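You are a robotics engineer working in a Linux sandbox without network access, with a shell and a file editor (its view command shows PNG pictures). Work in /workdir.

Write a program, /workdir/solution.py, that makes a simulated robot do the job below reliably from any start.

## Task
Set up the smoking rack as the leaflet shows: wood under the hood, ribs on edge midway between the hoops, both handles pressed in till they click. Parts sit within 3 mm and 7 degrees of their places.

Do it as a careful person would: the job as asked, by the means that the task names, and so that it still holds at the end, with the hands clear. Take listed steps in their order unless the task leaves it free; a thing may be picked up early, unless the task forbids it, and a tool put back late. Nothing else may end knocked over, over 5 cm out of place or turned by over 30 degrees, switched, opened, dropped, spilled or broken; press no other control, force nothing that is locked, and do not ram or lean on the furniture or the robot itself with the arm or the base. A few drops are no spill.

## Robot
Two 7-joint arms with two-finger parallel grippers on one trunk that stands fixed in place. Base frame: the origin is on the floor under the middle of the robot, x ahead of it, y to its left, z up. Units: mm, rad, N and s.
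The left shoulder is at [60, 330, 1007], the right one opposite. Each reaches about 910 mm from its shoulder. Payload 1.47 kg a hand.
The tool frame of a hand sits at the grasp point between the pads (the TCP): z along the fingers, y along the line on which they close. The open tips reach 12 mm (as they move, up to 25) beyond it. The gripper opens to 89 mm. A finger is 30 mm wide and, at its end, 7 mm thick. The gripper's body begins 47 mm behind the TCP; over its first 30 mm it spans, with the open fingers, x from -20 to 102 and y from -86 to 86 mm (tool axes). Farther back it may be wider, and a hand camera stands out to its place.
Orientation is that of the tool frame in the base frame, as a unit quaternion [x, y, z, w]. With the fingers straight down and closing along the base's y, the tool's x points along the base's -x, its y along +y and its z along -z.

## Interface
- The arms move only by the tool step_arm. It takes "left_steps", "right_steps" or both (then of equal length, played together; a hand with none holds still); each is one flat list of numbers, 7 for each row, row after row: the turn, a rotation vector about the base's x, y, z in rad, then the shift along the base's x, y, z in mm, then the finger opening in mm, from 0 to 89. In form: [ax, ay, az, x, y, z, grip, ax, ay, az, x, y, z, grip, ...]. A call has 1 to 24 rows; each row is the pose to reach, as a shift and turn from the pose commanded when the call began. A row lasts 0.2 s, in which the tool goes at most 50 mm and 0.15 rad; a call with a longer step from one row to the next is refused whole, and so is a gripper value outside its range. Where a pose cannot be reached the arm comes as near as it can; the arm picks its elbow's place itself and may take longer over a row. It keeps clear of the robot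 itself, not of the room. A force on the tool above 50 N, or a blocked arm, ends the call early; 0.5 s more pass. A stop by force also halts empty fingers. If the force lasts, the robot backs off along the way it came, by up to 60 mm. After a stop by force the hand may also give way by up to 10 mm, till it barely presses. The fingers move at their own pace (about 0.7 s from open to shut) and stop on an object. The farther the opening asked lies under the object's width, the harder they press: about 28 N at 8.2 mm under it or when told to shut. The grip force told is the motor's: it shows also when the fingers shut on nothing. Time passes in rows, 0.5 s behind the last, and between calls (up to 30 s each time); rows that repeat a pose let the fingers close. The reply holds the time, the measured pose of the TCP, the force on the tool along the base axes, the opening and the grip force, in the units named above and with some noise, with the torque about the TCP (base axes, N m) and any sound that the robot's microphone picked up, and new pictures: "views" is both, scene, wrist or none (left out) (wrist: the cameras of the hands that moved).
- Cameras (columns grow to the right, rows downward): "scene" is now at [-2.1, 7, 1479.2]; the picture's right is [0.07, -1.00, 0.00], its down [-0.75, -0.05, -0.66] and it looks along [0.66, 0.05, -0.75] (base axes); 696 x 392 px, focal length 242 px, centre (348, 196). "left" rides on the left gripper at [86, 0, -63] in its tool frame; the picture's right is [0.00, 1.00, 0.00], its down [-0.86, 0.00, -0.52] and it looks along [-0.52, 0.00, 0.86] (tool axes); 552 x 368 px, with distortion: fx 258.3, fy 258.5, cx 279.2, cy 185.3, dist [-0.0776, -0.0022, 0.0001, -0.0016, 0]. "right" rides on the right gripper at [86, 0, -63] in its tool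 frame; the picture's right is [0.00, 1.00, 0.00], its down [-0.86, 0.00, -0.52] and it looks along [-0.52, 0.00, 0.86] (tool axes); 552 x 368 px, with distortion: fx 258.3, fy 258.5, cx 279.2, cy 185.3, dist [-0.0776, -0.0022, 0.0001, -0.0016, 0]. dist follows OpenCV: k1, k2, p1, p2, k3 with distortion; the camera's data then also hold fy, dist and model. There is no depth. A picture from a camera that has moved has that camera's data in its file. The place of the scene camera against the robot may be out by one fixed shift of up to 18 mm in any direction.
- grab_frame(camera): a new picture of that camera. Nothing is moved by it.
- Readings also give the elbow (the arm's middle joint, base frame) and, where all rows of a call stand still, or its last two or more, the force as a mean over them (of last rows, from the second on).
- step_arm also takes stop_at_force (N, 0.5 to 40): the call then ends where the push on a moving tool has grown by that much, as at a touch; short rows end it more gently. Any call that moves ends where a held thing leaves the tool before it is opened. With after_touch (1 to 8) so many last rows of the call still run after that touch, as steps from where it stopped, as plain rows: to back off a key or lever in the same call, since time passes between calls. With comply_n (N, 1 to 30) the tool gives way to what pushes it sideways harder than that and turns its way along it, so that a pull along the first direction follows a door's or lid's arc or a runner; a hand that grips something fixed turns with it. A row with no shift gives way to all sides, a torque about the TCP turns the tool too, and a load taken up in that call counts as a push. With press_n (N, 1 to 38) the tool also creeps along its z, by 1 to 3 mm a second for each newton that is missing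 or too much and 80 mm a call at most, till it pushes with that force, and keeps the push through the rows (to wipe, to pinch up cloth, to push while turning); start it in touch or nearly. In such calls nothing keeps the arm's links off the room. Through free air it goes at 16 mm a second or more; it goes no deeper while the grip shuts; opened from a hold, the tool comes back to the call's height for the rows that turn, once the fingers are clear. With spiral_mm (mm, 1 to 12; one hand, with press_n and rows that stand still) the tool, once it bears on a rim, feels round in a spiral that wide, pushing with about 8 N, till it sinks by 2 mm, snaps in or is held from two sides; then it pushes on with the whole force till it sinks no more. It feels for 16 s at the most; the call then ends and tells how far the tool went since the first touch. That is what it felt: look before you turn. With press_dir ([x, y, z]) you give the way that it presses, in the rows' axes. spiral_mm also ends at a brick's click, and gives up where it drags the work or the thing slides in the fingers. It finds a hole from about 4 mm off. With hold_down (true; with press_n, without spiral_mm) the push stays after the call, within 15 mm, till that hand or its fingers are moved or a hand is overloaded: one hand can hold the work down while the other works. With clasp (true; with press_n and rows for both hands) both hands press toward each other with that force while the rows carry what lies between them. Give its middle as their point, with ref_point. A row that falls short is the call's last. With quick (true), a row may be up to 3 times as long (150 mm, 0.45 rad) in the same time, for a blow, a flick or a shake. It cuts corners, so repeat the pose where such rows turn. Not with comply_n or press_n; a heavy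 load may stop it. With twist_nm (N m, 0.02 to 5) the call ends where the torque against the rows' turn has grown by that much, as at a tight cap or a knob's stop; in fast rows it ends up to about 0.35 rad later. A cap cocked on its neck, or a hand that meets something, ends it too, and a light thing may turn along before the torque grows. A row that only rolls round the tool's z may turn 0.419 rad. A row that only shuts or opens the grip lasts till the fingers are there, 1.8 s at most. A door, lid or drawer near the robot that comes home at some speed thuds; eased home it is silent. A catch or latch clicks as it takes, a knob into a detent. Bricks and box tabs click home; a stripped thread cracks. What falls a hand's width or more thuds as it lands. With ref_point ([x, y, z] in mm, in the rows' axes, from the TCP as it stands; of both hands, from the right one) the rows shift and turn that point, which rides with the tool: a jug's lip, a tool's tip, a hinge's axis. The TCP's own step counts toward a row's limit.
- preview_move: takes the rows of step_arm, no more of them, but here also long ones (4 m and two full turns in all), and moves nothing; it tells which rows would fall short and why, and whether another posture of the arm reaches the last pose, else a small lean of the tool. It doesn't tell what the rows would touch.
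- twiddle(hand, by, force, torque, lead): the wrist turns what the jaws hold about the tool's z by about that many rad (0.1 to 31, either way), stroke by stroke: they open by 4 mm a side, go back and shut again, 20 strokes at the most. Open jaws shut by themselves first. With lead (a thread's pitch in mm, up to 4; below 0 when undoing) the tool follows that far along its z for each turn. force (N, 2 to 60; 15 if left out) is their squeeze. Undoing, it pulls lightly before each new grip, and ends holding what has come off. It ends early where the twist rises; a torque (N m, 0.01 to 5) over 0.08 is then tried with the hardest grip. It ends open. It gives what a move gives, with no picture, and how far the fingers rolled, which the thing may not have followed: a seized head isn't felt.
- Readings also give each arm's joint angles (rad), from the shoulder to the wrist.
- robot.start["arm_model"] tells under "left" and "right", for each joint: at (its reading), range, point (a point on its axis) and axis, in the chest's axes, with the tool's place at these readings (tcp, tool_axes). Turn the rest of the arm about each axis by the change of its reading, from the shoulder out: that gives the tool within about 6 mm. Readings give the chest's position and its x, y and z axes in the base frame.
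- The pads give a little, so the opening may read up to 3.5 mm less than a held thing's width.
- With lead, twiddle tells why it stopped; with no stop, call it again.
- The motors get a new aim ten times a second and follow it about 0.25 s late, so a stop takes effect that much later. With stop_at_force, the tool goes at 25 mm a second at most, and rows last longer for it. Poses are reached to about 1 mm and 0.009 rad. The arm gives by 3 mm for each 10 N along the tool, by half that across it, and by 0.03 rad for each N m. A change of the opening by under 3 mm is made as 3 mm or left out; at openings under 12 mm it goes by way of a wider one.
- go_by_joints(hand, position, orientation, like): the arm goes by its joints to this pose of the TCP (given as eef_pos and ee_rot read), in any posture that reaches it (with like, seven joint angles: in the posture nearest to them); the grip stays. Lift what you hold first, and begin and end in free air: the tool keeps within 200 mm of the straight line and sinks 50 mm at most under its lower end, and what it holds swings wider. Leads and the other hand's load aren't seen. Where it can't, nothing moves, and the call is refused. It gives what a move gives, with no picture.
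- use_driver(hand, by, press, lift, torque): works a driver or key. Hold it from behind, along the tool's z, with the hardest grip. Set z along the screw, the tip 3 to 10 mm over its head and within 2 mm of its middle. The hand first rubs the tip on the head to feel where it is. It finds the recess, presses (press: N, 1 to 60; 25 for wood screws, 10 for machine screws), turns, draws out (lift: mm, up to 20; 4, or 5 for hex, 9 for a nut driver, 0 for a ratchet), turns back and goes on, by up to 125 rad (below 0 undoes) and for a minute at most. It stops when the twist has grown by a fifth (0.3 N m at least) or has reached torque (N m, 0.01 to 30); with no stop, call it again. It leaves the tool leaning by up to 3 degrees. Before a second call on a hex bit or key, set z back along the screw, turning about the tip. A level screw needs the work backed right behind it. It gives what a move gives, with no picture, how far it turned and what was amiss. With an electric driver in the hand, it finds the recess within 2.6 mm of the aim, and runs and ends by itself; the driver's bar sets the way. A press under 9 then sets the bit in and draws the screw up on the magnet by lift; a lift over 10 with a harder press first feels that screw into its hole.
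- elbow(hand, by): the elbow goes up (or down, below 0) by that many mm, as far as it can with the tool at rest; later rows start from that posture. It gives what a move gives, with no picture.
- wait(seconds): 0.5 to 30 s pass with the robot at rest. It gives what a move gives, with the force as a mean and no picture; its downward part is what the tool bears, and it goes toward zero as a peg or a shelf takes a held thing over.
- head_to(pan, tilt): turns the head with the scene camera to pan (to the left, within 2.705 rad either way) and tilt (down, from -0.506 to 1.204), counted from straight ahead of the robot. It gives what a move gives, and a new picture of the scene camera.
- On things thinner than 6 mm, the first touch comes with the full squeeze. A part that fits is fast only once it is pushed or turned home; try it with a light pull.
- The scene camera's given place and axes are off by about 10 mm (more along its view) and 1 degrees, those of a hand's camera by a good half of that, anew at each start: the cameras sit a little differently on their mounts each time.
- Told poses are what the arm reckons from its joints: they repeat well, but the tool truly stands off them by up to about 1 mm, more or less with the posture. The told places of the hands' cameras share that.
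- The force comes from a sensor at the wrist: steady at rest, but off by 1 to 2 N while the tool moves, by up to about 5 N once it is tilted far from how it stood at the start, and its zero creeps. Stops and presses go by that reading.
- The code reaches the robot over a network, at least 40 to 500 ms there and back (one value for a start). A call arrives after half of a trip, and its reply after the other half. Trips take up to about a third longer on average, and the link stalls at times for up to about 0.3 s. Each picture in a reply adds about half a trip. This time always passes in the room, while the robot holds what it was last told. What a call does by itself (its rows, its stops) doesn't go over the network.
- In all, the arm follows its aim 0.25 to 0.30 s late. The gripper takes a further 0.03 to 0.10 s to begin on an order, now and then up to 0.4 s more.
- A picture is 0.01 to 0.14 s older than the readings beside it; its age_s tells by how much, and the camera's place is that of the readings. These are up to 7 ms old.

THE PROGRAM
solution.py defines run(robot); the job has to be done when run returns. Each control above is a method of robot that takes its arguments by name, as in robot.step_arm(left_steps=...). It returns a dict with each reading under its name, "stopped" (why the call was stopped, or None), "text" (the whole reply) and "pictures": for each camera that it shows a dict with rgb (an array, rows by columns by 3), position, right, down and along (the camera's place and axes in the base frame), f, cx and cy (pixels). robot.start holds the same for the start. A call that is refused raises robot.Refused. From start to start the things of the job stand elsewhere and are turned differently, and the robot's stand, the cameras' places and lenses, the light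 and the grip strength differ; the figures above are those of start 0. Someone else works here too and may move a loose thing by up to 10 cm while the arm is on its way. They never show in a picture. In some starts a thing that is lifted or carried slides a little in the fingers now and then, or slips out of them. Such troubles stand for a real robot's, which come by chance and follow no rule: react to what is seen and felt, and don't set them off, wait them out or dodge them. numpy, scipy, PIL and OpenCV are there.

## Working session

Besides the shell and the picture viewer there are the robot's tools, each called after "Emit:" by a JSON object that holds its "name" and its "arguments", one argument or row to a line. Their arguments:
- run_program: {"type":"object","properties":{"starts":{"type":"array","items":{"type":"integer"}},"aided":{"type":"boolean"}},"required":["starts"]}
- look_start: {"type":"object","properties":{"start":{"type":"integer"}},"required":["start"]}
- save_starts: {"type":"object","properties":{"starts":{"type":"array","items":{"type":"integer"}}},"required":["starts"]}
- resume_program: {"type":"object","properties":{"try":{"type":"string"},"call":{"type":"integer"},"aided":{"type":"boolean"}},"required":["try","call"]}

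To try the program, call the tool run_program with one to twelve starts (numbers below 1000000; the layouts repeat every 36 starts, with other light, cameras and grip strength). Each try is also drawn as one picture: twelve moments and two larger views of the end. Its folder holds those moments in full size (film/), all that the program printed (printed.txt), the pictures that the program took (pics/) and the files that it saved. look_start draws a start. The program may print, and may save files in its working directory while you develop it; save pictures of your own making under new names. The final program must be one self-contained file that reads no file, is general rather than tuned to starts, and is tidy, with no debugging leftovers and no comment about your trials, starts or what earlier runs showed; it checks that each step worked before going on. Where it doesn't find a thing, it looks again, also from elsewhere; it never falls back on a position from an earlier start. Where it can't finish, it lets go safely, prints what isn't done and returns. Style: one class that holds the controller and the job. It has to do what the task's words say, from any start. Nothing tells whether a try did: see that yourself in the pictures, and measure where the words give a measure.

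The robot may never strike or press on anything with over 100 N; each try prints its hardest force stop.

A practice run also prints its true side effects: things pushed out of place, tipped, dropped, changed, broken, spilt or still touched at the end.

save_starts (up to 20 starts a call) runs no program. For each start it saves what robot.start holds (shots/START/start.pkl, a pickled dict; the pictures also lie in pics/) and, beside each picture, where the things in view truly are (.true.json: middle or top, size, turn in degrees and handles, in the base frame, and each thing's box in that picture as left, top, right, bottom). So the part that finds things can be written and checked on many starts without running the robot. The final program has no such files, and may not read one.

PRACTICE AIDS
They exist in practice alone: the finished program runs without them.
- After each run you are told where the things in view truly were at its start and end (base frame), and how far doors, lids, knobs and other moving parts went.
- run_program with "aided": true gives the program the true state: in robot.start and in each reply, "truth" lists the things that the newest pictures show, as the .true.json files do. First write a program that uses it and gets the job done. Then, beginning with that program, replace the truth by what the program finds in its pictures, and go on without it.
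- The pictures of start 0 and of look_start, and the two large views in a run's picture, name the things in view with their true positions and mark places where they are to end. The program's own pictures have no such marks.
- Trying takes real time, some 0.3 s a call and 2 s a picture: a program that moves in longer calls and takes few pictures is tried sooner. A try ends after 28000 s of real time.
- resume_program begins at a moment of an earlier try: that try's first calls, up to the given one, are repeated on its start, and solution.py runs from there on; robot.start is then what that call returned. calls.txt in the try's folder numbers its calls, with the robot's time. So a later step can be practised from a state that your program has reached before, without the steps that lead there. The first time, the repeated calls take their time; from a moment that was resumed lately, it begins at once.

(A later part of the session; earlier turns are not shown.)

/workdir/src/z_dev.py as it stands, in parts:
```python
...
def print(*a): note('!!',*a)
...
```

```bash
cd /workdir && sed -n 900,1360p solution.py
```

```text
        """How shut finger tips can push a part that no hand can take to where one can, if at all."""
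        kind, solids, spot = part.kind, self.solids(part), self.free_places(part.kind)[0]
        (core, lowest), own = skeleton(kind, part.pose), placed_solids(part.pose, KINDS[kind].solids)
        middle = np.r_[part.pose[:2, 3], max(lowest, TABLE) + min(KINDS[kind].size[1] / 3, 8)]
        tight = np.clip(clearance(core, solids), -2, 5) - 1.5

        @functools.cache
        def gain(bearing, far):
            path = np.outer(np.arange(0, far + 1, 5), pose(yaw=bearing)[:3, 0])
            if min(clearance(core + by, solids) for by in path) < tight:
                return np.inf
            lying, part.pose = part.pose, shifted(part.pose, path[-1])
            move = 500 < part.pose[0, 3] < 850 and self.plan_part(part, spot)
            part.pose = lying
            return move.cost if move else np.inf

        tools = [tool_pose(yaw=yaw, lean=lean) @ pose(roll=roll) for yaw in range(-90, 91, 18)
                 for lean in (10, 25, 40, 52) for roll in (-25, 0, 25)]
        tools = [shifted(T, middle - finger_length(0) * T[:3, 2] + 12 * abs(T[2, 0]) * UP) for T in tools]
        options = [(strain(hand, T) + far / 15 - 3 * T[:3, 2] @ pose(yaw=bearing)[:3, 0] + self.whim(part),
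                    hand, T, bearing, far) for hand in SIDE for T in tools if strain(hand, T) < np.inf
                   for bearing in range(0, 360, 30) for far in (20, 40, 70)]
        for _, hand, T, bearing, far in sorted(options, key=lambda option: option[0]):
            way, points = pose(yaw=bearing)[:3, 0], apply(T, hand_points(0))
            touch = next((d for d in range(-120, 40, 4) if clearance(points + d * way, own) < 1), None)
            if touch is None:
                continue
            start, end = shifted(T, (touch - 8) * way), shifted(T, (touch + far) * way)
            swept = np.vstack([apply(start, hand_points(0) - back * UP) for back in (10, 25, 45)]
                              + [points + d * way for d in range(touch - 8, touch + far + 5, 5)])
            if (strain(hand, start) + strain(hand, end) < np.inf and clearance(swept, solids) > 2
                    and gain(bearing, far) < np.inf):
                return Record(part=part, hand=hand, start=start, by=(far + 8) * way)
        return None

    def can_put(self, move):
        """Whether a part, as it sits in the fingers now, can be brought into its place."""
        hold = Record(tool=inverse(move.held), width=move.grasp.width, beam=ORIGIN)
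        T = shifted(self.pan @ move.goal, move.grasp.gap * UP)
        return (angle(hold.tool, move.grasp.tool) < 22 and room(T, hold, 6, self.solids()) > -4
                and stretch(move.hand, T @ hold.tool) < 645)

    def way_out(self, move, rise):
        """The level shift, this high above where a part lay, that gets it out from under things."""
        points = np.vstack([skeleton(move.part.kind, move.source)[0],
                            apply(move.source @ move.grasp.tool, hand_points(move.grasp.width))])
        solids = self.solids(move.part)

        def cost(by):
            path = rise * UP + np.vstack([np.linspace(0, by, 8), np.linspace(by, by + 80 * UP, 14)])
            return np.linalg.norm(by) / 15 + sum(max(0, 6 - clearance(points + p, solids)) for p in path)

        return min([np.zeros(3)] + [far * pose(yaw=yaw)[:3, 0] for yaw in range(0, 360, 30)
                                    for far in (15, 35, 60)], key=cost)

    def plan_handover(self, move):
        """How the other hand can take over a part: fit for its place if may be, or else anyhow."""
        kind, taker, solids = move.part.kind, OTHER[move.hand], self.solids()
        options = [(grasp.cost + strain(taker, self.pan @ goal @ grasp.tool), grasp, goal, turn)
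                   for goal in goals(kind, move.spot) for turn in symmetries(kind)
                   for grasp in self.grasps[kind]]
        options += [(25 + grasp.cost, grasp, None, ORIGIN)
                    for toward in (*np.eye(3), *-np.eye(3)) for grasp in odd_grasps(kind, toward)]
        for cost, grasp, goal, turn in sorted(options, key=lambda option: option[0]):
            giving = Record(tool=turn @ inverse(move.held), width=move.grasp.width)
            if cost < np.inf and can_meet(kind, giving, grasp, 6) and (
                    goal is None or room_to_let_go(kind, self.pan @ goal, grasp, solids) > 1):
                T = self.meeting({move.hand: giving.tool, taker: grasp.tool})
                if T is not None:
                    return Record(turn=turn, grasp=grasp, goal=goal, pose=T)
        raise Setback("the other hand can't get at it")

    def meeting(self, tools):
        """A pose in the air in which both arms can hold a part with their tools placed thus on it."""
        across = np.eye(4)
        across[:3, :3] = Rotation.align_vectors(
            [(0, 1, 0)], [unit((tools["right"] - tools["left"])[:3, 2])])[0].as_matrix()
        least, choice = np.inf, None
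        for pitch in range(0, 360, 30):
            T, cost = pose(MEETING, pitch=pitch) @ across, 0.0
            for hand, tool in tools.items():
                goal = T @ tool
                if goal[2, 2] > 0.2 or goal[0, 2] < -0.2 or stretch(hand, goal) > 610:
                    cost = np.inf
                elif cost < least:
                    joints = self.posture(hand, goal)
                    twist = joints.x[[2, 4, 5, 6]] - (0, 0, 0.8, 0)
                    cost += twist @ twist if joints.cost < 40 else np.inf
            if cost < least:
                least, choice = cost, T
        return choice
    # ---- Seeing: fitting the things' edges to the hand cameras' pictures ----

    def snap(self, hand):
        """A picture from a hand that stands still."""
        picture = self.call("grab_frame", camera=hand)["pictures"][hand]
        view, other = self.develop(picture, hand, self.tool(hand), self.opening(hand)), OTHER[hand]
        if self.miss(other, rest_pose(other)) > 20:
            view.fingers += arm_solids(self.tool(other), self.opening(other))
        return view

    def develop(self, picture, hand, tool, opening):
        camera = pose(picture["position"])
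        axes = np.c_[picture["right"], picture["down"], picture["along"]]
        camera[:3, :3] = Rotation.from_matrix(axes).as_matrix()
        rgb = cv2.GaussianBlur(np.asarray(picture["rgb"], np.float32) / 255, (0, 0), 0.7)
        lab = cv2.cvtColor(rgb, cv2.COLOR_RGB2Lab)
        grain = 1 + 0.6 * np.median(np.linalg.norm(np.diff(lab, axis=1), axis=2))
        return Record(hand=hand, tool=tool, told=camera, rgb=rgb, lab=lab, grain=grain,
                      field=cv2.GaussianBlur(direction_field(lab, 1.5 * grain), (0, 0), 0.8),
                      fingers=hand_solids(tool, opening), colours={},
                      focal=np.array([picture["f"], picture.get("fy", picture["f"])]),
                      centre=np.array([picture["cx"], picture["cy"]]),
                      dist=picture.get("dist", np.zeros(5)))

    def camera(self, view):
        return view.told @ self.mount[view.hand]

    def balance(self, hand, views):
        """Learns how a camera tints grey things of each shade from views of the pan and table."""
        rgb = np.vstack([view.rgb[::3, ::3].reshape(-1, 3) for view in views])
        tints = chroma(rgb)
        plain = ((tints > -0.15) & (tints < 0.32)).all(1)
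        for i, shade in enumerate(SHADES[1:], 1):
            pick = plain & (np.abs(rgb[:, 1] - shade) < (0.08 if shade < 1 else 0.02))
            if pick.sum() > 100:
                self.grey[hand][i] = np.median(tints[pick], axis=0)
            elif shade < 1:
                self.grey[hand][i] = self.grey[hand][i - 1]

    def colour(self, view, kind):
        """A map from 0 to 1 of how much a picture has a part's colour: wood's, or else red."""
        if not view.colours:
            rg, gb = (chroma(view.rgb)[..., i] - np.interp(view.rgb[..., 1], SHADES, tint)
                      for i, tint in enumerate(self.grey[view.hand].T))
            dark = 1 - view.rgb[..., 1]
            wood = (gb - 0.6 * np.abs(rg) - 0.01 - 0.04 * dark) / (0.05 + 0.12 * dark)
            red = (rg - 0.7 * np.abs(gb) - 0.03) / 0.3
            view.colours = [np.clip(amount, 0, 1).astype(np.float32) for amount in (wood, red)]
        return view.colours[kind != "chunk"]

    def visible(self, view, kind, T, blockers):
        """The edges of a thing at a pose that are in plain view, and their share of all."""
        camera = self.camera(view)
        to_camera = inverse(camera) @ T
        rows = EDGES[kind](inverse(to_camera)[:3, 3])
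        total = len(rows)
        rows = rows[in_picture(view, pixels(view, apply(to_camera, rows[:, :3])))]
        rows = rows[~hidden(apply(T, rows[:, :3]), camera[:3, 3], view.fingers + blockers)]
        return rows, len(rows) / total

    def compare(self, view, kind, T, rows, reach):
        """For each edge: how it moves with the thing; how far off, clear and aligned the real one is."""
        to_camera = inverse(self.camera(view)) @ T
        points, normals = apply(to_camera, rows[:, :3]), (rows[:, 3:6] @ to_camera[:3, :3].T)[:, :2]
        where = pixels(view, points)
        offset, clear = find_edges(view, self.colour(view, kind), where, unit(normals), rows[:, 6], reach)
        aligned = (sample(view.field, where[None])[0] * double_angle(normals)).sum(1)
        gain = view.focal[0] / points[:, 2] / np.linalg.norm(normals, axis=1)
        lever = np.radians(np.cross(rows[:, :3], rows[:, 3:6]))
        return np.c_[np.c_[rows[:, 3:6], lever] * gain[:, None], offset, clear, aligned]

    def fit(self, kind, T, views, spread, blockers=(), reaches=(4, 3, 2, 1.5), prior=None,
            pivot=ORIGIN):
        """Moves a thing till its edges lie on those of the pictures.

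        spread tells how far it may shift and turn from prior, at a pivot in its frame. The result
        has the pose, its information matrix, the share of edges found and how much was in view.
        """
        prior, spring = T if prior is None else prior, stiffness(spread, pivot)
        for reach in reaches:
            found, seen = [np.zeros((0, 9))], 0.0
            for view in views:
                rows, share = self.visible(view, kind, T, list(blockers))
                if len(rows):
                    found.append(self.compare(view, kind, T, rows, reach))
                    seen += share
            J, (offset, clear, aligned) = np.vstack(found)[:, :6], np.vstack(found)[:, 6:].T
            step, off_prior = np.zeros(6), vector(inverse(prior) @ T)
            for scale in (reach, reach / 2, reach / 2):
                weight = clear / (1 + ((J @ step - offset) / scale) ** 2) ** 2
                information = J.T @ (J * weight[:, None]) + spring
                step = np.linalg.solve(information, J.T @ (weight * offset) - spring @ off_prior)
            T = T @ nudge(step)
        blur = np.maximum(0.7, 0.45 * np.linalg.norm(J[:, :3], axis=1))
        hits = clear * np.exp(-0.5 * ((J @ step - offset) / blur) ** 2)
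        if kind in HALF_SPAN:
            hits = (hits + aligned) / 2
        return Record(pose=T, information=information, seen=seen, score=hits.sum() / (len(hits) + 5))

    def slide(self, kind, T, views, shifts, blockers=()):
        """How well a thing's edges agree with the pictures at each shift in its own axes."""
        total = np.zeros(len(shifts))
        for view in views:
            rows = self.visible(view, kind, T, list(blockers))[0]
            rows = rows[::1 + len(rows) // 250]
            if len(rows):
                to_camera = inverse(self.camera(view)) @ T
                where = pixels(view, apply(to_camera, rows[:, :3] + shifts[:, None]))
                wanted = double_angle((rows[:, 3:6] @ to_camera[:3, :3].T)[:, :2])
                total += (sample(view.field, where) * wanted).sum((1, 2))
        return total

    def lock(self, kind, T, views, spread, span, turns=((0,),), blockers=(), tries=4, pivot=ORIGIN):
        """Fits a thing that may have shifted by up to span from T, and turned thus, at a pivot."""
        xs, ys, zs = (np.linspace(-reach, reach, 2 * round(reach / step) + 1)
                      for reach, step in zip(span, (1.5, 1.5, 3)))
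        grid, starts = np.array([(x, y, z) for z in zs for x in xs for y in ys]), []
        for angles in turns:
            turn = pivot @ pose((0, 0, 0), *angles) @ inverse(pivot)
            shifts = grid @ pivot[:3, :3].T @ turn[:3, :3]
            scores = self.slide(kind, T @ turn, views, shifts, blockers)
            starts += [(score.max(), T @ turn @ pose(shift[score.argmax()]))
                       for score, shift in zip(np.split(scores, len(zs)), np.split(shifts, len(zs)))]
        starts.sort(key=lambda start: -start[0])
        return best(self.fit(kind, start, views, spread, blockers, (3, 2, 2, 1.5, 1.5), T, pivot)
                    for _, start in starts[:tries])

    def overhead(self, view, image, height, scale, reach=420.0, blockers=()):
        """A picture laid out on a level plane: the map, its open part and its corner's place."""
        camera = self.camera(view)
        corner = camera[:2, 3] - min(reach, 1.25 * (camera[2, 3] - height))
        along = np.arange(0, 2 * (camera[0, 3] - corner[0]), scale)
        points = np.dstack([*np.meshgrid(corner[0] + along, corner[1] + along),
                            np.full((len(along),) * 2, height)])
        where = pixels(view, apply(inverse(camera), points))
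        coarse = points[::2, ::2]
        behind = hidden(coarse.reshape(-1, 3), camera[:3, 3], view.fingers + list(blockers))
        behind = cv2.resize(behind.reshape(coarse.shape[:2]).astype(np.uint8), where.shape[:2])
        valid = in_picture(view, where) & (cv2.dilate(behind, np.ones((3, 3))) == 0)
        return sample(image, where), valid, corner

    def edge_map(self, view, image, height, scale, blur, **options):
        """The edge directions of a picture on a level plane, and the place of the map's corner."""
        image, valid, corner = self.overhead(view, image, height, scale, **options)
        field = direction_field(image, 1.5 * view.grain) * valid[..., None]
        return cv2.GaussianBlur(field, (0, 0), blur), corner

    def clues(self, view, kind):
        """What in a picture points to a part: thin lines to a wire, red to a rib or a sleeve."""
        if kind == "hood":
            return view.lab
        lab = np.round(view.lab + (0, 128, 128)).astype(np.uint8)
        lines = (lab.astype(np.float32) - cv2.medianBlur(lab, 19)) * bool(KINDS[kind].bar)
        return np.dstack([lines, 30 * self.colour(view, kind) * (kind in COLOURED)])

    def scan(self, kind, view, height, level, yaws, count, scale=1.5):
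        """The likeliest poses of an upright thing anywhere in a picture.

        Its edges at that level above its origin are sought on the plane at that height.
        """
        field, corner = self.edge_map(view, view.lab, height, scale, 0.9)
        rows = EDGES[kind](2000 * UP)
        rows = rows[np.abs(rows[:, 2] - level) < 7]
        top, top_yaw = np.full(field.shape[:2], -np.inf), np.zeros(field.shape[:2])
        for yaw in yaws:
            turn = pose(yaw=yaw)[:2, :2].T
            score = correlate(field, rows[:, :2] @ turn / scale, rows[:, 3:5] @ turn)
            top_yaw[score > top] = yaw
            top = np.maximum(top, score)
        peaks = np.argwhere(top == cv2.dilate(top, np.ones((13, 13))))
        peaks = sorted(peaks, key=lambda peak: -top[tuple(peak)])[:count]
        return [pose((*(corner + scale * peak[::-1]), height - level), top_yaw[tuple(peak)])
                for peak in peaks]

    def scan_fallen(self, kind, view, blockers, count=200, scale=2.0):
        """The likeliest poses of a part that lies anyhow beneath a camera."""
        eye = self.camera(view)[:3, 3]
        field, corner = self.edge_map(view, self.clues(view, kind), TABLE, scale / 2, 2.0,
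                                      reach=200, blockers=blockers)
        field, found = field[::2, ::2], []
        for T in tumbles(kind):
            rows = EDGES[kind](apply(inverse(T), eye * UP))
            points = apply(T, rows[:, :3])
            cells = points[:, :2] * (eye[2] - TABLE) / (eye[2] - points[:, 2:]) / scale
            _, score, _, peak = cv2.minMaxLoc(correlate(field, cells, rows[:, 3:6] @ T[:2, :3].T))
            ray = np.r_[corner + scale * np.array(peak), TABLE] - eye
            T[:3, 3] = eye + ray * (T[2, 3] - eye[2]) / ray[2]
            found.append((score, T))
        return [T for _, T in sorted(found, key=lambda item: -item[0])[:count]]

    def calibrate(self, hand, views, pan):
        """Works out where a camera sits on its hand from its views of the pan; gives the pan."""
        for span in ((13, 13, 18), (5, 5, 6)):
            sightings = []
            for view in views:
                fit = self.lock("pan", pan, [view], (9, 9, 15, 1, 1, 3), span, [[-1.5], [0], [1.5]])
                sightings.append(Record(told=view.told, seen=inverse(self.camera(view)) @ fit.pose,
                                        information=fit.information, score=fit.score))
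            clear = [s for s in sightings if s.score > 0.75 * best(sightings).score]
            pan = self.solve_mount(hand, clear, pan)
        return pan

    def solve_mount(self, hand, sightings, pan):
        """Sets the camera's mount so that all sightings give one pan, and returns that pan."""
        arm_error = np.diag(np.square([0.25, 0.25, 0.25, 0.06, 0.06, 0.06]))
        weights = [np.linalg.cholesky(np.linalg.inv(2 * np.linalg.inv(s.information) + arm_error)).T
                   for s in sightings]

        def errors(x):
            T = pan @ nudge(x[6:])
            misses = [weight @ vector(inverse(s.told @ nudge(x[:6]) @ s.seen) @ T)
                      for s, weight in zip(sightings, weights)]
            return np.r_[np.concatenate(misses), x[:6] / (6, 6, 9, 0.7, 0.7, 0.7),
                         (T[2, 3] - TABLE) / 0.5, T[2, :2] / 0.003]

        x = least_squares(errors, np.r_[vector(self.mount[hand]), np.zeros(6)], loss="soft_l1").x
        self.mount[hand] = nudge(x[:6])
        return pan @ nudge(x[6:])

    # ---- Finding the things ----

    def nearest_views(self, kind, T, views, blockers, count=3):
        """The pictures that show most of a thing, and from nearest."""
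        merits = [self.visible(view, kind, T, blockers)[1] ** 2
                  / np.linalg.norm((view.told - T)[:3, 3]) for view in views]
        return [views[i] for i in np.argsort(merits)[::-1][:count] if merits[i] > 0]

    def fill(self, kind, T, views, blockers):
        """How much of a chunk, rib or handle's sleeve has the right colour in the pictures."""
        middle, half, r = KINDS[kind].solids[-1]
        inner = np.array(list(itertools.product((-0.7, 0, 0.7), repeat=3)))
        points, values = apply(T, middle + inner * (np.array(half) + r)), [[0.0]]
        for view in views:
            camera = self.camera(view)
            where = pixels(view, apply(inverse(camera), points))
            shown = in_picture(view, where) & ~hidden(points, camera[:3, 3], view.fingers + blockers)
            values.append(sample(self.colour(view, kind), where[None])[0, shown])
        return np.concatenate(values).mean()

    def judge(self, kind, fit, views, blockers):
        """Marks whether a fit will do for a part that is expected there, and for one that isn't."""
        fit.fill = self.fill(kind, fit.pose, views, blockers) if kind in COLOURED else 1.0
        fit.fair = fit.score > SURE[kind] - 0.04 and fit.seen > 0.3 and fit.fill > FILLED
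        fit.good = fit.fair and fit.score > SURE[kind] and on_table(fit.pose)
        return fit

    def seats(self, kind):
        """The poses in which a hoop or handle stands in sockets: on the board or in the pan."""
        rise = 10 + KINDS[kind].size[2] / 2
        return ([self.board @ pose((0, y, rise)) for held, y in HOLDERS if held == kind]
                + [self.pan @ seat(kind, spot) for spot in KINDS[kind].places])

    def measure(self, kind, T, views, blockers):
        """The pose of a part near T. It counts as standing square unless it clearly leans."""
        def fitted(start, spread, reaches=(5, 3, 2, 1.5, 1.5)):
            return self.fit(kind, start, views, spread, blockers, reaches)

        if KINDS[kind].bar:
            feet, leans = pose(-KINDS[kind].size[2] / 2 * UP), np.outer(np.arange(-9, 10, 1.5), UP)
            fits = [self.lock(kind, shifted(home, 3 * UP), views, (1, 0.7, 2, 4, 1, 1), (0, 0, 3), leans,
                              blockers, 6, feet)
                    for home in self.seats(kind) if close(kind, home, T, 9, 14)]
            return self.judge(kind, best(fits or [fitted(T, LOOSE)]), views, blockers)
        if kind == "chunk":
            square = best(fitted(pose(T[:3, 3], yaw), LEVEL, (7, 5, 3, 2, 1.5))
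                          for yaw in range(0, 90, 18))
            starts = [T] + [pose(square.pose[:3, 3], heading(square.pose) + yaw, pitch)
                            for yaw in (-15, 15, 75, 105) for pitch in (-25, 25)]
        else:
            square = best(self.lock(kind, pose(T[:3, 3], heading(T)) @ pose((x, 0, 0)), views, LEVEL,
                                    (6, 6, 6), [[-2], [2]], blockers, 2) for x in range(-28, 29, 14))
            starts = [T, square.pose]
        leaning = best(fitted(start, LOOSE) for start in starts)
        leans = leaning.score > square.score + 0.07 and not close(kind, square.pose, leaning.pose, 4, 6)
        fit = leaning if leans else square
        fit.pose = upright(kind, fit.pose)
        return self.judge(kind, fit, views, blockers)

    def blobs(self, kind, view, height, size):
        """The middles of patches of a part's colour, taken to lie at this height."""
        image, valid, corner = self.overhead(view, self.colour(view, kind), height, 2.0)
        mass = cv2.blur(image * valid, (size // 2,) * 2)
        merit = cv2.GaussianBlur(mass - cv2.blur(image, (3 * size // 2,) * 2), (0, 0), 1.5)
        peaks = np.argwhere((merit == cv2.dilate(merit, np.ones((size // 2,) * 2))) & (merit > 0.25))
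        return [pose((*(corner + 2.0 * peak[::-1]), height)) for peak in peaks]

    def hunt(self, kind, views, blockers):
        """Fits of the parts of a kind that the pictures may show standing anywhere."""
        if KINDS[kind].bar:
            return [self.measure(kind, T, self.nearest_views(kind, T, views, blockers), blockers)
                    for T in self.seats(kind)]
        guesses, found = [], []
        for view in views:
            if kind == "chunk":
                guesses += self.blobs(kind, view, TABLE + 22, 26)
            elif kind == "hood" or self.blobs(kind, view, TABLE + 50, 40):
                top = KINDS[kind].size[2]
                guesses += self.scan(kind, view, TABLE + 6 + top, top / 2, range(0, 180, 4),
                                     2 if kind == "hood" else 6)
        for T in guesses:
            if not on_table(T) or any(overlap(kind, T, fit.pose) for fit in found if fit.good):
                continue
            near = self.nearest_views(kind, T, views, blockers)
            if kind not in COLOURED or self.fill(kind, T, near, blockers) > FILLED:
                found.append(self.measure(kind, T, near, blockers))
        return found

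    def hunt_fallen(self, kind, views, blockers):
        """Fits of a part that lies anyhow where the pictures were taken."""
        def facing(T):
            """Leaves out the pictures that see a wire edge on, when it looks like any line."""
            return [view for view in views if not KINDS[kind].bar
                    or abs(unit((view.told - T)[:3, 3]) @ T[:3, 1]) > 0.25]

        guesses, found = [], []
        for view in views:
            eye = self.camera(view)[:3, 3]
            for T in filter(on_table, self.scan_fallen(kind, view, [b for b in blockers if b[2]])):
                ray = np.outer(np.arange(-15, 16, 3), unit(apply(inverse(T), eye)))
                scores = self.slide(kind, T, facing(T), ray, blockers)
                guesses.append(Record(score=scores.max(), pose=T @ pose(ray[scores.argmax()])))
        while guesses and len(found) < 50:
            T = best(guesses).pose
            guesses = [guess for guess in guesses if not close(kind, T, guess.pose, 8, 15)]
            near = self.nearest_views(kind, T, facing(T), blockers, 4)
            fit = self.fit(kind, T, near, LOOSE, blockers, (6, 5, 4, 3, 2, 1.5))
            core, lowest = skeleton(kind, fit.pose)
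            if clearance(core, blockers) > -2.5 and lowest > TABLE - 9:
                found.append(self.judge(kind, fit, near, blockers))
        return found

    def hunt_fixture(self, kind, views, level, blockers=()):
        """The best fit of the pan or of the hoops' board anywhere in the pictures."""
        yaws = [yaw + flip for yaw in range(-30, 31, 2) for flip in (0, 180)]
        fits = [self.lock(kind, T, [view], (9, 9, 15, 1, 1, 3), (9, 9, 18), [[-1], [1]], blockers, 2)
                for view in views
                for T in self.scan(kind, view, TABLE + level, level, yaws, 2)]
        return max(fits, key=lambda fit: fit.score * np.sqrt(fit.seen))

    # ---- Keeping track of the things ----

    def look(self, hand, target, yaw=0.0, lean=31.0, height=125.0):
        """A picture of a place, taken with the TCP at this height over the table."""
        goal = viewpoint(target, yaw, lean, height)
        inward = unit(np.array([60, 330 * SIDE[hand], goal[2, 3]]) - goal[:3, 3])
        while stretch(hand, goal) > 625:
            goal = shifted(goal, 10 * inward)
        self.rest(OTHER[hand])
        self.travel(hand, goal)
        if self.grip[hand] < 89:
            self.set_grip(hand, 89)
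        return self.snap(hand)

    def side_view(self, move, slant):
        """A picture of a part held over the pan, from the other hand and this far off square on."""
        hand, T = OTHER[move.hand], self.tool(move.hand) @ move.held
        holder = arm_solids(self.tool(move.hand), self.opening(move.hand))
        load = placed_solids(T, KINDS[move.part.kind].solids)
        square = (90 - SIDE[hand] * heading(T)) % 180
        ways = sorted(itertools.product(range(0, 100, 10), range(90, 270, 25)),
                      key=lambda way: way[1] + 0.1 * (way[0] + slant - square) ** 2)
        for yaw, height in ways:
            spot = viewpoint(T[:3, 3], -SIDE[hand] * yaw, 62, height, 10)
            points = apply(spot, hand_points(89))
            if (stretch(hand, spot) < 615 and clearance(points, self.solids() + load) > 22
                    and clearance(points, holder) > 45):
                if self.miss(hand, spot) > 30:
                    self.travel(hand, spot)
                break
        if self.grip[hand] < 89:
```

```bash
cd /workdir && sed -n 1360,1825p solution.py
```

```text
        if self.grip[hand] < 89:
            self.set_grip(hand, 89)
        view = self.snap(hand)
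        pan = self.lock("pan", self.pan, [view], (2, 2, 1, 0.03, 0.03, 0.3), (3, 3, 0),
                        blockers=self.part_solids() + load, tries=1)
        if pan.score > SURE["pan"]:
            view.told = self.pan @ inverse(pan.pose) @ view.told
        return view

    def facing_view(self, hand, goal, aside):
        """A picture of a part that is held out to a hand, from beside its way in to a grasp."""
        holder = arm_solids(self.tool(OTHER[hand]), self.opening(OTHER[hand]))
        for back in (100, 125, 150):
            spot = goal @ pose(roll=aside / 2) @ pose((0, aside, -back))
            if clearance(apply(spot, hand_points(self.grip[hand])), holder) > 25:
                if self.move(hand, spot, hold=2):
                    raise Setback("the hand met something")
                break
        return self.snap(hand)

    def sweep(self, hand, yaw=0.0):
        """Pictures of a hand's half of the table."""
        return [self.look(hand, np.array([x, y * SIDE[hand], TABLE]), yaw, height=220)
                for x, y in ((660, 470), (800, 470), (800, 220), (660, 220), (740, 20))]

    def look_round(self, place, spread, height):
        """Four pictures from above the corners of a square round a place."""
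        return [self.look(nearer_hand(place), np.array([place[0] + 30 + x, place[1] + y, TABLE]),
                          height=height)
                for x, y in spread * np.array([(-1, -1), (-1, 1), (1, 1), (1, -1)])]

    def inspect(self, part, hand, yaw):
        """Measures a part anew in close pictures, and the pan or board that it's in; gives these."""
        place = part.pose[:3, 3]
        if tilt(part.pose) > 15 and KINDS[part.kind].beams:
            views = self.look_round(place, 50, 130)
        else:
            views = [self.look(hand, place + aside * pose(yaw=yaw)[:3, 1], yaw) for aside in (65, -65)]
        if stands_in(self.pan, part.pose):
            self.refit("pan", views)
        elif KINDS[part.kind].bar:
            self.refit("board", views)
        self.locate(part, views)
        return views

    def review(self, *kinds):
        """Checks that the parts of these kinds are still in their places."""
        for part in self.parts:
            if part.kind in kinds and part.placed:
                self.inspect(part, nearer_hand(part.pose[:3, 3]), 0)

    def find_fixture(self, kind, views):
        """The pose of the pan or the board; looks from other sides while it isn't found."""
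        level, others = {"pan": SOCKET_TOP, "board": 24}[kind], iter((25, -25))
        while (fit := self.hunt_fixture(kind, views, level)).score < SURE[kind] + 0.08:
            if (yaw := next(others, None)) is None:
                raise GiveUp(f"the {kind} isn't to be found")
            views = self.sweep("left", yaw) + self.sweep("right", yaw)
        return fit.pose

    def survey(self):
        """Finds the pan, gauges both cameras on it, and finds the board and the parts."""
        for hand in SIDE:
            self.rest(hand)
        views = self.sweep("left") + self.sweep("right")
        self.pan = self.find_fixture("pan", views)
        for hand in ("right", "left"):
            target = self.pan[:3, 3] + (0, 50 * SIDE[hand], 15)
            ahead = 0.6 * np.degrees(np.arctan2(target[1] - 330 * SIDE[hand], target[0] - 60))
            close = [self.look(hand, target, ahead + yaw, lean)
                     for yaw, lean in ((0, 31), (55, 25), (0, 50), (-55, 25), (0, 8))]
            self.balance(hand, close)
            close += self.nearest_views("pan", self.pan, [v for v in views if v.hand == hand], [], 2)
            self.pan = self.calibrate(hand, close, self.pan)
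            views += close[:5:2]
        self.board = self.find_fixture("board", views[:10])
        self.board = self.lock("board", self.board, self.nearest_views("board", self.board, views, []),
                               (9, 9, 9, 0.1, 0.1, 3), (4, 4, 6)).pose
        for kind in ("handle", "hoop", "rib", "hood", "chunk"):
            self.claim(kind, views)

    def lost(self, kind):
        return [part for part in self.of_kind(kind) if part.pose is None]

    def adopt(self, kind, fits):
        """Gives the poses of the best of these fits to the lost parts of a kind."""
        for fit in sorted(fits, key=merit, reverse=True):
            known = [part.pose for part in self.of_kind(kind) if part.pose is not None]
            if self.lost(kind) and fit.good and not any(overlap(kind, fit.pose, T) for T in known):
                self.lost(kind)[0].pose = fit.pose

    def claim(self, kind, views):
        """Looks in these pictures for standing parts of a kind whose whereabouts aren't known."""
        if self.lost(kind):
            self.adopt(kind, self.hunt(kind, views, self.solids()))

    def search(self, kind):
        """Looks for lost parts: round where they last were, then all over the table from three sides.

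        A faint sighting of a grey part counts only once the whole table has been looked at.
        """
        looks = [functools.partial(self.look_round, part.last, 70, 170)
                 for part in self.lost(kind) if part.last is not None]
        looks += [functools.partial(self.sweep, hand, yaw) for yaw in (0, 25, -25) for hand in SIDE]
        sightings = []
        while self.lost(kind):
            if not looks:
                raise GiveUp(f"a {kind} isn't to be found")
            views = looks.pop(0)()
            self.refit("pan", views)
            standing = self.hunt(kind, views, self.solids())
            self.adopt(kind, [fit for fit in standing if fit.score > 0.48])
            sightings += standing
            if self.lost(kind) and KINDS[kind].beams:
                sightings += sorted(self.hunt_fallen(kind, views, self.solids()), key=merit)[-1:]
            self.adopt(kind, [fit for fit in sightings if kind in COLOURED or tilt(fit.pose) < 15
                              or merit(fit) > 0.7 or len(looks) <= 4])
        self.supply.setdefault(kind, np.mean([part.pose[:3, 3] for part in self.of_kind(kind)], axis=0))

    def refit(self, kind, views, blockers=()):
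        """Measures the pan or the board anew; what stands in it goes along."""
        old, blockers = getattr(self, kind), self.part_solids() + list(blockers)
        seen = sum(self.visible(view, kind, old, blockers)[1] for view in views)
        if seen < 0.1:
            return
        spread = (2, 2, 0.3, 0.03, 0.03, 1 if seen > 0.35 else 0.03)
        fit = self.lock(kind, old, views, spread, (3, 3, 0), blockers=blockers, tries=1)
        if fit.score < SURE[kind]:
            fit = self.hunt_fixture(kind, views, {"pan": SOCKET_TOP, "board": 24}[kind])
            if fit.score < SURE[kind] + 0.08:
                return
        setattr(self, kind, fit.pose)
        for part in self.parts:
            if part.pose is not None and stands_in(old, part.pose):
                part.pose = fit.pose @ inverse(old) @ part.pose

    def locate(self, part, views):
        """Measures a part anew; it's lost if it isn't about where it was."""
        fit = self.measure(part.kind, part.pose, views, self.solids(part))
        part.last, part.pose = part.pose[:3, 3], fit.pose if fit.fair else None
        part.placed = bool(fit.fair and part.spot and self.sits(part))

    def sits(self, part):
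        """Whether a part stands within the job's bounds at its spot: well within, unless it won't."""
        spec = KINDS[part.kind]
        shift, turn = difference(part.kind, self.pan @ seat(part.kind, part.spot), part.pose)
        bound = 2.8 if spec.bar or part.placed else min(1.8 + 0.3 * part.failures, 2.8)
        return np.hypot(*shift[:2]) < bound and shift[2] < spec.proud and turn < 6

    def still_there(self, part, view):
        """Whether a picture from close above shows a part where it's thought to be."""
        kind, blockers = part.kind, self.solids(part)
        along = 0.5 if KINDS[kind].bar else 6
        fit = self.lock(kind, part.pose, [view], (along, 6, 0.5, 0.5, 0.5, 6), (along, 5, 0),
                        blockers=blockers, tries=1)
        return fit.score > 0.16 and self.judge(kind, fit, [view], blockers).fill > FILLED

    def gauge(self, move, views):
        """Measures how a held part has slid, swung or, if it's round, rolled between the pads."""
        kind, tool, beam = move.part.kind, self.tool(move.hand), move.grasp.beam
        spec, blockers = KINDS[kind], self.solids()
        rolls, give = (range(-72, 73, 6), 20) if spec.bar else ([0], 1)
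        kept = self.fit(kind, tool @ move.held, views, (0.7, 0.05, 0.7, 0.05 * give, 0.5, 0.05),
                        blockers, (2, 1.5), pivot=beam)
        slid = self.lock(kind, tool @ inverse(move.grasp.tool), views, (4, 0.05, 6, 0.1 * give, 3, 0.05),
                         (spec.size[0] / 4, 0, 15), itertools.product([0], range(-28, 29, 4), rolls),
                         blockers, 8, beam)
        move.held = inverse(tool) @ (slid if slid.score > max(kept.score + 0.08, 0.28) else kept).pose

    def in_hand(self, move):
        """Measures the pan anew, and the part that a hand holds over it."""
        self.check_hold(move.hand)
        load = placed_solids(self.tool(move.hand) @ move.held, KINDS[move.part.kind].solids)
        self.refit("pan", [self.snap(move.hand)], load)
        slants = (45, 0) if KINDS[move.part.kind].bar else (0,)
        self.gauge(move, [self.side_view(move, slant) for slant in slants])

    # ---- The job ----

    def holds(self, hand):
        """Whether there's something between the fingers."""
        return self.opening(hand) > self.grip[hand] + 3

    def check_hold(self, hand):
        if not self.holds(hand):
            raise Setback("it slipped out")

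    def squeeze(self, hand, width):
        """Shuts the fingers on something this wide; opens them again if they find otherwise."""
        before = self.grip[hand]
        self.set_grip(hand, width - 10)
        if not -3 < self.opening(hand) - width < 2.5:
            self.set_grip(hand, before)
        return self.holds(hand)

    def take_hold(self, move):
        """Brings the fingers round a part, watching it on the way in, and shuts them."""
        hand, part, grasp = move.hand, move.part, move.grasp
        tool, away = move.source @ grasp.tool, (move.source @ grasp.beam)[:3, 2]
        self.rest(OTHER[hand])
        self.set_grip(hand, grasp.width + move.spare)
        self.travel(hand, shifted(tool, 50 * away))
        for standoff in [grasp.depth + 10] if move.fallen else [grasp.depth + 8, 0]:
            goal = shifted(tool, standoff * away)
            if self.move(hand, goal, step=8, hold=2, stop_at_force=5):
                raise Setback("the fingers met something on the way in")
            self.settle(hand, goal, 0.6)
            if part.failures < 3 and not move.fallen and not self.still_there(part, self.snap(hand)):
                raise Setback("it isn't where it was seen")
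        if move.fallen:
            self.shift(hand, -(standoff + 4) * away, step=1.5, stop_at_force=3)
        part.pose, part.spot, part.presses = None, None, 0
        move.held = inverse(grasp.tool)
        if not self.squeeze(hand, grasp.width):
            raise Setback("the fingers didn't close on it squarely")

    def lift(self, move):
        """Lifts a part from where it lay; a fallen one is drawn out from under things first."""
        if move.fallen:
            for by in (16 * UP, self.way_out(move, 16), 70 * UP):
                if by.any() and self.shift(move.hand, by, step=4, stop_at_force=7):
                    self.set_grip(move.hand, move.grasp.width + move.spare)
                    raise Setback("it didn't come free")
        else:
            self.shift(move.hand, 25 * UP, step=6)
        self.check_hold(move.hand)

    def hand_over(self, move):
        """Holds a part out to the other hand, which takes it if it sits as expected."""
        giver, taker, kind = move.hand, OTHER[move.hand], move.part.kind
        plan = self.plan_handover(move)
        self.rest(taker)
        self.set_grip(taker, plan.grasp.width + 14)
        self.travel(giver, plan.pose @ plan.turn @ inverse(move.held), hang=100)
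        self.travel(taker, plan.pose @ plan.grasp.tool @ pose(-100 * UP), hang=0)
        try:
            self.check_hold(giver)
            views = [self.facing_view(taker, plan.pose @ plan.grasp.tool, aside) for aside in (-35, 35)]
            self.gauge(move, views + [self.snap(giver)])
            hold = Record(tool=plan.turn @ inverse(move.held), width=move.grasp.width)
            T = self.tool(giver) @ inverse(hold.tool)
            if (angle(T, plan.pose) < 25 and can_meet(kind, hold, plan.grasp, 1)
                    and not self.move(taker, T @ plan.grasp.tool @ pose(-80 * UP), step=20)
                    and not self.move(taker, T @ plan.grasp.tool, step=8, hold=2, stop_at_force=5)
                    and self.squeeze(taker, plan.grasp.width)):
                move.hand, move.grasp, move.goal = taker, plan.grasp, plan.goal
                move.held = inverse(plan.grasp.tool)
        finally:
            free = OTHER[move.hand]
            if self.holds(free):
                self.set_grip(free, self.opening(free) + 12)
            self.shift(free, -100 * self.tool(free)[:3, 2], step=15)
            self.rest(free)

    def feel_down(self, hand, aim, height):
        """Lowers the tool from a height over its aim until it touches; gives the height left."""
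        self.settle(hand, shifted(aim, height * UP))
        self.shift(hand, -height * UP, step=2.5, stop_at_force=4)
        return self.tool(hand)[2, 3] - aim[2, 3]

    def push_home(self, move):
        """Pushes the legs of a held wire down their sockets and sets it plumb; tells if they're in."""
        hand, spec, held, before = move.hand, KINDS[move.part.kind], move.held, self.catches
        for force in (spec.push, 1.7 * spec.push):
            if self.catches <= before and (self.tool(hand) @ held - self.pan @ move.goal)[2, 3] > -6:
                self.press(hand, force)
        self.press(hand, 1)
        if self.catches > before:
            move.part.presses = 1
            return True
        self.in_hand(move)
        home = self.pan @ move.goal
        seen, felt = (inverse(home) @ self.tool(hand) @ T for T in (move.held, held))
        top, feet = apply(seen, np.outer((0.5, -0.5), spec.size[2] * UP))
        if np.abs(feet[:2]).max() > 5 or min(seen[2, 3], felt[2, 3] + 1) > spec.proud:
            return False
        hinge = home @ pose(-spec.size[2] / 2 * UP)
        righting = pose(roll=np.clip(np.degrees(top[1] / spec.size[2]), -6, 6))
        self.move(hand, hinge @ righting @ inverse(hinge) @ self.tool(hand), step=1.5, hold=2)
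        return True

    def put(self, move):
        """Carries the held part over its place and feels for the way in, unless it sits askew."""
        hand, grasp, spec = move.hand, move.grasp, KINDS[move.part.kind]
        self.travel(hand, shifted(self.pan @ move.goal @ grasp.tool, spec.hover * UP),
                    hang=110 if move.fallen else grasp.tool[2, 3] + spec.size[2] / 2 + 10)
        for x, y in (PROBES[:7, ::-1] if spec.bar else PROBES) * spec.play:
            self.in_hand(move)
            if not self.can_put(move):
                return False
            gap = np.clip(grasp.gap + (grasp.tool @ move.held)[2, 3], 0, grasp.gap)
            aim = self.pan @ move.goal @ pose((x, y, gap)) @ inverse(move.held)
            above = (self.tool(hand) @ move.held - aim @ move.held)[2, 3]
            if self.feel_down(hand, aim, above) > (12.5 if spec.bar else 6):
                self.shift(hand, 8 * UP)
            elif not spec.bar or self.push_home(move):
                return True
            else:
                self.shift(hand, (aim[2, 3] + 28 - self.tool(hand)[2, 3]) * UP, step=6)
        raise Setback("it doesn't go in")

    def correct(self, move):
        """Shifts a held part that stands nearly in its place right into it; tells if that worked."""
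        if KINDS[move.part.kind].bar:
            return self.push_home(move)
        aim = self.pan @ move.goal @ move.grasp.tool
        height = self.tool(move.hand)[2, 3] - aim[2, 3] + 2
        self.shift(move.hand, 2 * UP)
        self.move(move.hand, shifted(aim, height * UP), step=2)
        return self.feel_down(move.hand, aim, height) < 5

    def deliver(self, move):
        """Gets a part that has been gripped into its place, from hand to hand if need be."""
        if self.nearly_there(move) and self.correct(move):
            return
        self.lift(move)
        holders = []
        while len(holders) < 6 and holders[-2:] != [move.hand] * 2:
            if move.goal is not None and self.put(move):
                return
            holders.append(move.hand)
            self.hand_over(move)
        raise Setback("the hands get no proper hold of it")

    def lay_down(self, move):
        """Puts a held part down on a clear spot of the table, and lets go once it touches."""
        hand = move.hand
        spots = [(x, y * SIDE[hand], TABLE + 15) for x in (600, 560) for y in range(0, 600, 50)]
        spot = max(spots, key=lambda spot: min(clearance(ring(spot, 45, 12)[:, :3], self.solids()), 40))
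        T = upright("chunk", tool_pose(spot, lean=28) @ move.held)
        level = pose(spot, heading(T)) @ inverse(T) @ tool_pose(spot, lean=28)
        with contextlib.suppress(Setback):
            self.rest(OTHER[hand])
            self.travel(hand, shifted(level, 100 * UP), hang=100)
        self.shift(hand, (TABLE + 20 - self.tool(hand)[2, 3]) * UP, step=6, stop_at_force=4)
        self.set_grip(hand, self.opening(hand) + 12)

    def carry(self, move):
        """Makes a move. A part that doesn't get to its place is put down on the table."""
        self.take_hold(move)
        try:
            self.deliver(move)
            self.check_hold(move.hand)
        except (Setback, self.robot.Refused):
            if self.holds(move.hand):
                self.lay_down(move)
            move.part.last = self.tool(move.hand)[:3, 3]
            raise
        self.set_grip(move.hand, release(move.grasp))
        move.part.pose = self.pan @ move.goal
        self.shift(move.hand, 45 * (move.part.pose @ move.grasp.beam)[:3, 2])

    def latch(self, part):
        """Presses a handle down with the shut finger tips, harder and harder, until it clicks."""
        tip = pose((12, 0, -finger_length(0)))
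        ways = [(hand, part.pose @ pose(44 * UP) @ tool_pose(yaw=yaw, lean=lean) @ tip, lean)
                for hand in SIDE for yaw in (0, 180) for lean in (8, 18, 28, 38, 48)]
        hand, top, _ = min(ways, key=lambda way: strain(*way[:2]) + way[2] / 15)
        self.rest(OTHER[hand])
        self.travel(hand, shifted(top, 40 * UP))
        self.set_grip(hand, 0)
        self.settle(hand, shifted(top, 15 * UP))
        self.shift(hand, -17 * UP, step=4, stop_at_force=4)
        before = self.catches
        for force in (10, 16, 22, 28, 33, 38):
            if self.catches <= before:
                self.press(hand, force)
        self.press(hand, 1)
        self.shift(hand, 40 * UP, hold=5)
        part.presses += 1
        if self.catches <= before:
            self.review("handle")
            if part.presses > 2:
                part.placed, part.spot = False, None
            raise Setback("it didn't click home")

    def bring(self, move):
        """Takes a part, after a close look, to its place or to where the other hand can reach it."""
        part, place = move.part, move.place
        self.claim(part.kind, self.inspect(part, move.hand, heading(move.source @ move.grasp.tool)))
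        if part.placed:
            return
        move = part.pose is not None and self.plan_part(part, place)
        if not move:
            raise Setback("it isn't as it was seen")
        self.carry(move)
        if move.spot == place:
            part.spot = place
            views = self.inspect(part, move.hand, heading(self.tool(move.hand)))
            for other in self.of_kind(part.kind):
                if other is not part and other.placed and not KINDS[part.kind].bar and all(
                        self.visible(view, other.kind, other.pose, self.solids(other))[1] > 0.8
                        for view in views):
                    self.locate(other, views)
            if not part.placed:
                raise Setback("it isn't in its place")

    def unblock(self, parts):
        """Looks anew at parts that no hand can get at, and pushes one of them into the open."""
        for part in parts:
            self.inspect(part, nearer_hand(part.pose[:3, 3]), self.random.uniform(-20, 20))
        if self.lost(parts[0].kind) or self.next_move(parts[0].kind):
            return
        if shove := next(filter(None, map(self.plan_shove, parts)), None):
            hand, part = shove.hand, shove.part
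            self.rest(OTHER[hand])
            self.set_grip(hand, 0)
            self.travel(hand, shove.start @ pose(-50 * UP))
            self.move(hand, shove.start, step=5, hold=2, stop_at_force=4)
            self.shift(hand, -5 * UP, step=1.5, stop_at_force=3)
            self.shift(hand, 2.5 * UP)
            self.shift(hand, shove.by, step=3, stop_at_force=8)
            part.last, part.pose = part.pose[:3, 3] + shove.by, None

    def withdraw(self):
        """Backs the hands away from the things."""
        for hand in SIDE:
            with contextlib.suppress(Setback, self.robot.Refused):
                if self.tool(hand)[2, 3] < TABLE + 125:
                    self.shift(hand, -35 * self.tool(hand)[:3, 2])
                self.rest(hand)

    def advance(self, kind):
        """Does the next thing that a step of the leaflet needs, and gets over a setback in it."""
        concerned = [part for part in self.of_kind(kind) if not part.placed]
        try:
            self.search(kind)
            if not concerned:
                concerned = [min(self.of_kind(kind), key=lambda part: part.presses)]
                self.latch(*concerned)
            elif move := self.next_move(kind):
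                concerned = [move.part]
                self.bring(move)
            else:
                self.unblock(concerned)
                raise Setback("no hand could get at it")
        except (Setback, self.robot.Refused) as setback:
            print(f"{kind}: {setback}")
            self.withdraw()
            for part in concerned:
                part.failures += 1
                if part.failures > 10:
                    raise GiveUp(f"a {kind} won't go into its place") from setback

    def undone(self):
        """The kinds of parts that aren't all in place yet, in the leaflet's order."""
        return [kind for kind in KINDS if not all(part.placed for part in self.of_kind(kind))
                or kind == "handle" and self.catches < len(HANDLE_ROWS)]

    def run(self):
        try:
            self.survey()
            for _ in range(120):
                if not self.undone():
                    break
                self.advance(self.undone()[0])
                if not self.undone():
                    self.review("hood", "rib", "handle")
        except (GiveUp, Setback, self.robot.Refused) as trouble:
            print(f"Stopped, as {trouble}.")
        self.withdraw()
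        print(f"Not done: {', '.join(self.undone())}." if self.undone() else "The rack is set up.")


def run(robot):
    SmokingRack(robot).run()
```

```bash
cd /workdir && cat ed.py && python3 - <<'E'
import ast,re,collections
src=open('solution.py').read()
tree=ast.parse(src)
names=collections.Counter(re.findall(r'[A-Za-z_]\w*',src))
for n in ast.walk(tree):
    if isinstance(n,(ast.FunctionDef,ast.ClassDef)) and names[n.name]<2: print('unused def',n.name)
for n in tree.body:
    if isinstance(n,ast.Assign):
        for t in ast.walk(n.targets[0]):
            if isinstance(t,ast.Name) and names[t.id]<2: print('unused const',t.id)
for f in ast.walk(tree):
    if isinstance(f,ast.FunctionDef):
        st=set();ld=set()
        for n in ast.walk(f):
            if isinstance(n,ast.Name): (st if isinstance(n.ctx,ast.Store) else ld).add(n.id)
            if isinstance(n,ast.arg): st.add(n.arg)
        un=[x for x in st-ld if x not in('_','self')]
        if un: print(f.name,un)
E
awk 'length>100' solution.py | wc -l; for f in src/a_edges.py src/b_motion.py src/c_plan.py src/d_see.py src/e_find.py src/f_track.py src/g_job.py; do echo "== $f"; head -3 $f | cat -A | cut -c1-80; tail -2 $f | cat -A | cut -c1-80; done
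```

```text
def sub(f,a,b):
    t=open('src/'+f+'.py').read()
    assert t.count(a)==1,(f,t.count(a),a)
    open('src/'+f+'.py','w').write(t.replace(a,b))
def cut(f,a,b,new):
    """Replaces from a up to (not including) b."""
    t=open('src/'+f+'.py').read()
    assert t.count(a)==1,(f,t.count(a),a)
    i=t.index(a);j=t.index(b,i+1) if b else len(t)
    open('src/'+f+'.py','w').write(t[:i]+new+t[j:])
unused def __init__
46
== src/a_edges.py
$
def board_edges(eye):$
    return socket_edges(BOARD_SOCKETS, eye, 10, 24, 7.4, 4.9)$
$
$
== src/b_motion.py
$
class Setback(Exception):$
    """A step didn't go as planned; the job goes on from a fresh look."""$
        return self.rows(hand, [(0,) * 6] * 11, press_n=force, press_dir=[0, 0, 
$
== src/c_plan.py
$
    # ---- Planning: which hand takes which part where, and how ----$
$
                least, choice = cost, T$
        return choice$
== src/d_see.py
    # ---- Seeing: fitting the things' edges to the hand cameras' pictures ----$
$
    def snap(self, hand):$
        return pan @ nudge(x[6:])$
$
== src/e_find.py
    # ---- Finding the things ----$
$
    def nearest_views(self, kind, T, views, blockers, count=3):$
        return max(fits, key=lambda fit: fit.score * np.sqrt(fit.seen))$
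$
== src/f_track.py
    # ---- Keeping track of the things ----$
$
    def look(self, hand, target, yaw=0.0, lean=31.0, height=125.0):$
        slants = (45, 0) if KINDS[move.part.kind].bar else (0,)$
        self.gauge(move, [self.side_view(move, slant) for slant in slants])$
== src/g_job.py
$
    # ---- The job ----$
$
def run(robot):$
    SmokingRack(robot).run()$
```

```bash
cd /workdir && cp -r src src_v5 && cp solution.py /tmp/before.py && grep -nE '^.{101,}$' src/[a-g]_*.py
```

```text
src/a_edges.py:45:    sleeve = np.vstack([disc * r + (s * x, 0, 36) for x, r in ((27.5, 8), (29, 6.8)) for s in (-1, 1)])
src/a_edges.py:46:    return np.vstack([outline(sleeve, eye, 1, 2), edges(wire(55, -43, 36, 12, 32), eye, radius=2.9)])
src/a_geom.py:146:    """The tool pose at a height from which the camera sees a place this far under the fingers' line."""
src/a_vision.py:47:    flat = rays @ np.c_[across, np.cross(look, across)] / (rays @ look)[:, None] * (rays @ look).mean()
src/a_vision.py:197:    offset = steps[2:-2][peak[1]] + np.clip(0.25 * (a - c) / np.minimum(a - 2 * b + c, -1e-6), -0.25, 0.25)
src/b_motion.py:102:        """Solves for the joints at a tool pose: elbow up and wrist untwisted, or else near these."""
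src/c_plan.py:65:        T, floor = shifted(part.pose, max(0, TABLE - lowest) * UP), np.clip(lowest, TABLE, TABLE + 10)
src/c_plan.py:92:            np.abs(vector(inverse(self.pan @ move.goal) @ move.source)) < (9, 9, 13, 12, 12, 12)).all()
src/c_plan.py:95:        """The places for a kind of part that are yet to be filled, the farthest from the supply first."""
src/c_plan.py:106:            there = [part for part in loose if overlap(kind, part.pose, self.pan @ seat(kind, spot))]
src/c_plan.py:113:        """How shut finger tips can push a part that no hand can take to where one can, if at all."""
src/c_plan.py:115:        (core, lowest), own = skeleton(kind, part.pose), placed_solids(part.pose, KINDS[kind].solids)
src/c_plan.py:131:        tools = [shifted(T, middle - finger_length(0) * T[:3, 2] + 12 * abs(T[2, 0]) * UP) for T in tools]
src/c_plan.py:132:        options = [(strain(hand, T) + far / 15 - 3 * T[:3, 2] @ pose(yaw=bearing)[:3, 0] + self.whim(part),
src/c_plan.py:133:                    hand, T, bearing, far) for hand in SIDE for T in tools if strain(hand, T) < np.inf
src/c_plan.py:137:            touch = next((d for d in range(-120, 40, 4) if clearance(points + d * way, own) < 1), None)
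src/c_plan.py:163:            return np.linalg.norm(by) / 15 + sum(max(0, 6 - clearance(points + p, solids)) for p in path)
src/c_plan.py:186:        """A pose in the air in which both arms can hold a part with their tools placed thus on it."""
src/d_see.py:62:        """For each edge: how it moves with the thing; how far off, clear and aligned the real one is."""
src/d_see.py:66:        offset, clear = find_edges(view, self.colour(view, kind), where, unit(normals), rows[:, 6], reach)
src/d_see.py:98:        return Record(pose=T, information=information, seen=seen, score=hits.sum() / (len(hits) + 5))
src/d_see.py:123:                       for score, shift in zip(np.split(scores, len(zs)), np.split(shifts, len(zs)))]
src/e_find.py:17:            shown = in_picture(view, where) & ~hidden(points, camera[:3, 3], view.fingers + blockers)
src/e_find.py:41:            fits = [self.lock(kind, shifted(home, 3 * UP), views, (1, 0.7, 2, 4, 1, 1), (0, 0, 3), leans,
src/e_find.py:51:            square = best(self.lock(kind, pose(T[:3, 3], heading(T)) @ pose((x, 0, 0)), views, LEVEL,
src/e_find.py:52:                                    (6, 6, 6), [[-2], [2]], blockers, 2) for x in range(-28, 29, 14))
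src/e_find.py:55:        leans = leaning.score > square.score + 0.07 and not close(kind, square.pose, leaning.pose, 4, 6)
src/e_find.py:65:        peaks = np.argwhere((merit == cv2.dilate(merit, np.ones((size // 2,) * 2))) & (merit > 0.25))
src/e_find.py:116:        fits = [self.lock(kind, T, [view], (9, 9, 15, 1, 1, 3), (9, 9, 18), [[-1], [1]], blockers, 2)
src/f_track.py:63:        """Measures a part anew in close pictures, and the pan or board that it's in; gives these."""
src/f_track.py:68:            views = [self.look(hand, place + aside * pose(yaw=yaw)[:3, 1], yaw) for aside in (65, -65)]
src/f_track.py:103:            close += self.nearest_views("pan", self.pan, [v for v in views if v.hand == hand], [], 2)
src/f_track.py:107:        self.board = self.lock("board", self.board, self.nearest_views("board", self.board, views, []),
src/f_track.py:128:        """Looks for lost parts: round where they last were, then all over the table from three sides.
src/f_track.py:148:        self.supply.setdefault(kind, np.mean([part.pose[:3, 3] for part in self.of_kind(kind)], axis=0))
src/f_track.py:174:        """Whether a part stands within the job's bounds at its spot: well within, unless it won't."""
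src/f_track.py:195:        slid = self.lock(kind, tool @ inverse(move.grasp.tool), views, (4, 0.05, 6, 0.1 * give, 3, 0.05),
src/f_track.py:196:                         (spec.size[0] / 4, 0, 15), itertools.product([0], range(-28, 29, 4), rolls),
src/f_track.py:198:        move.held = inverse(tool) @ (slid if slid.score > max(kept.score + 0.08, 0.28) else kept).pose
src/g_job.py:32:            if part.failures < 3 and not move.fallen and not self.still_there(part, self.snap(hand)):
src/g_job.py:62:            views = [self.facing_view(taker, plan.pose @ plan.grasp.tool, aside) for aside in (-35, 35)]
src/g_job.py:86:        """Pushes the legs of a held wire down their sockets and sets it plumb; tells if they're in."""
src/g_job.py:89:            if self.catches <= before and (self.tool(hand) @ held - self.pan @ move.goal)[2, 3] > -6:
src/g_job.py:127:        """Shifts a held part that stands nearly in its place right into it; tells if that worked."""
src/g_job.py:153:        spot = max(spots, key=lambda spot: min(clearance(ring(spot, 45, 12)[:, :3], self.solids()), 40))
src/g_job.py:202:        """Takes a part, after a close look, to its place or to where the other hand can reach it."""
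```

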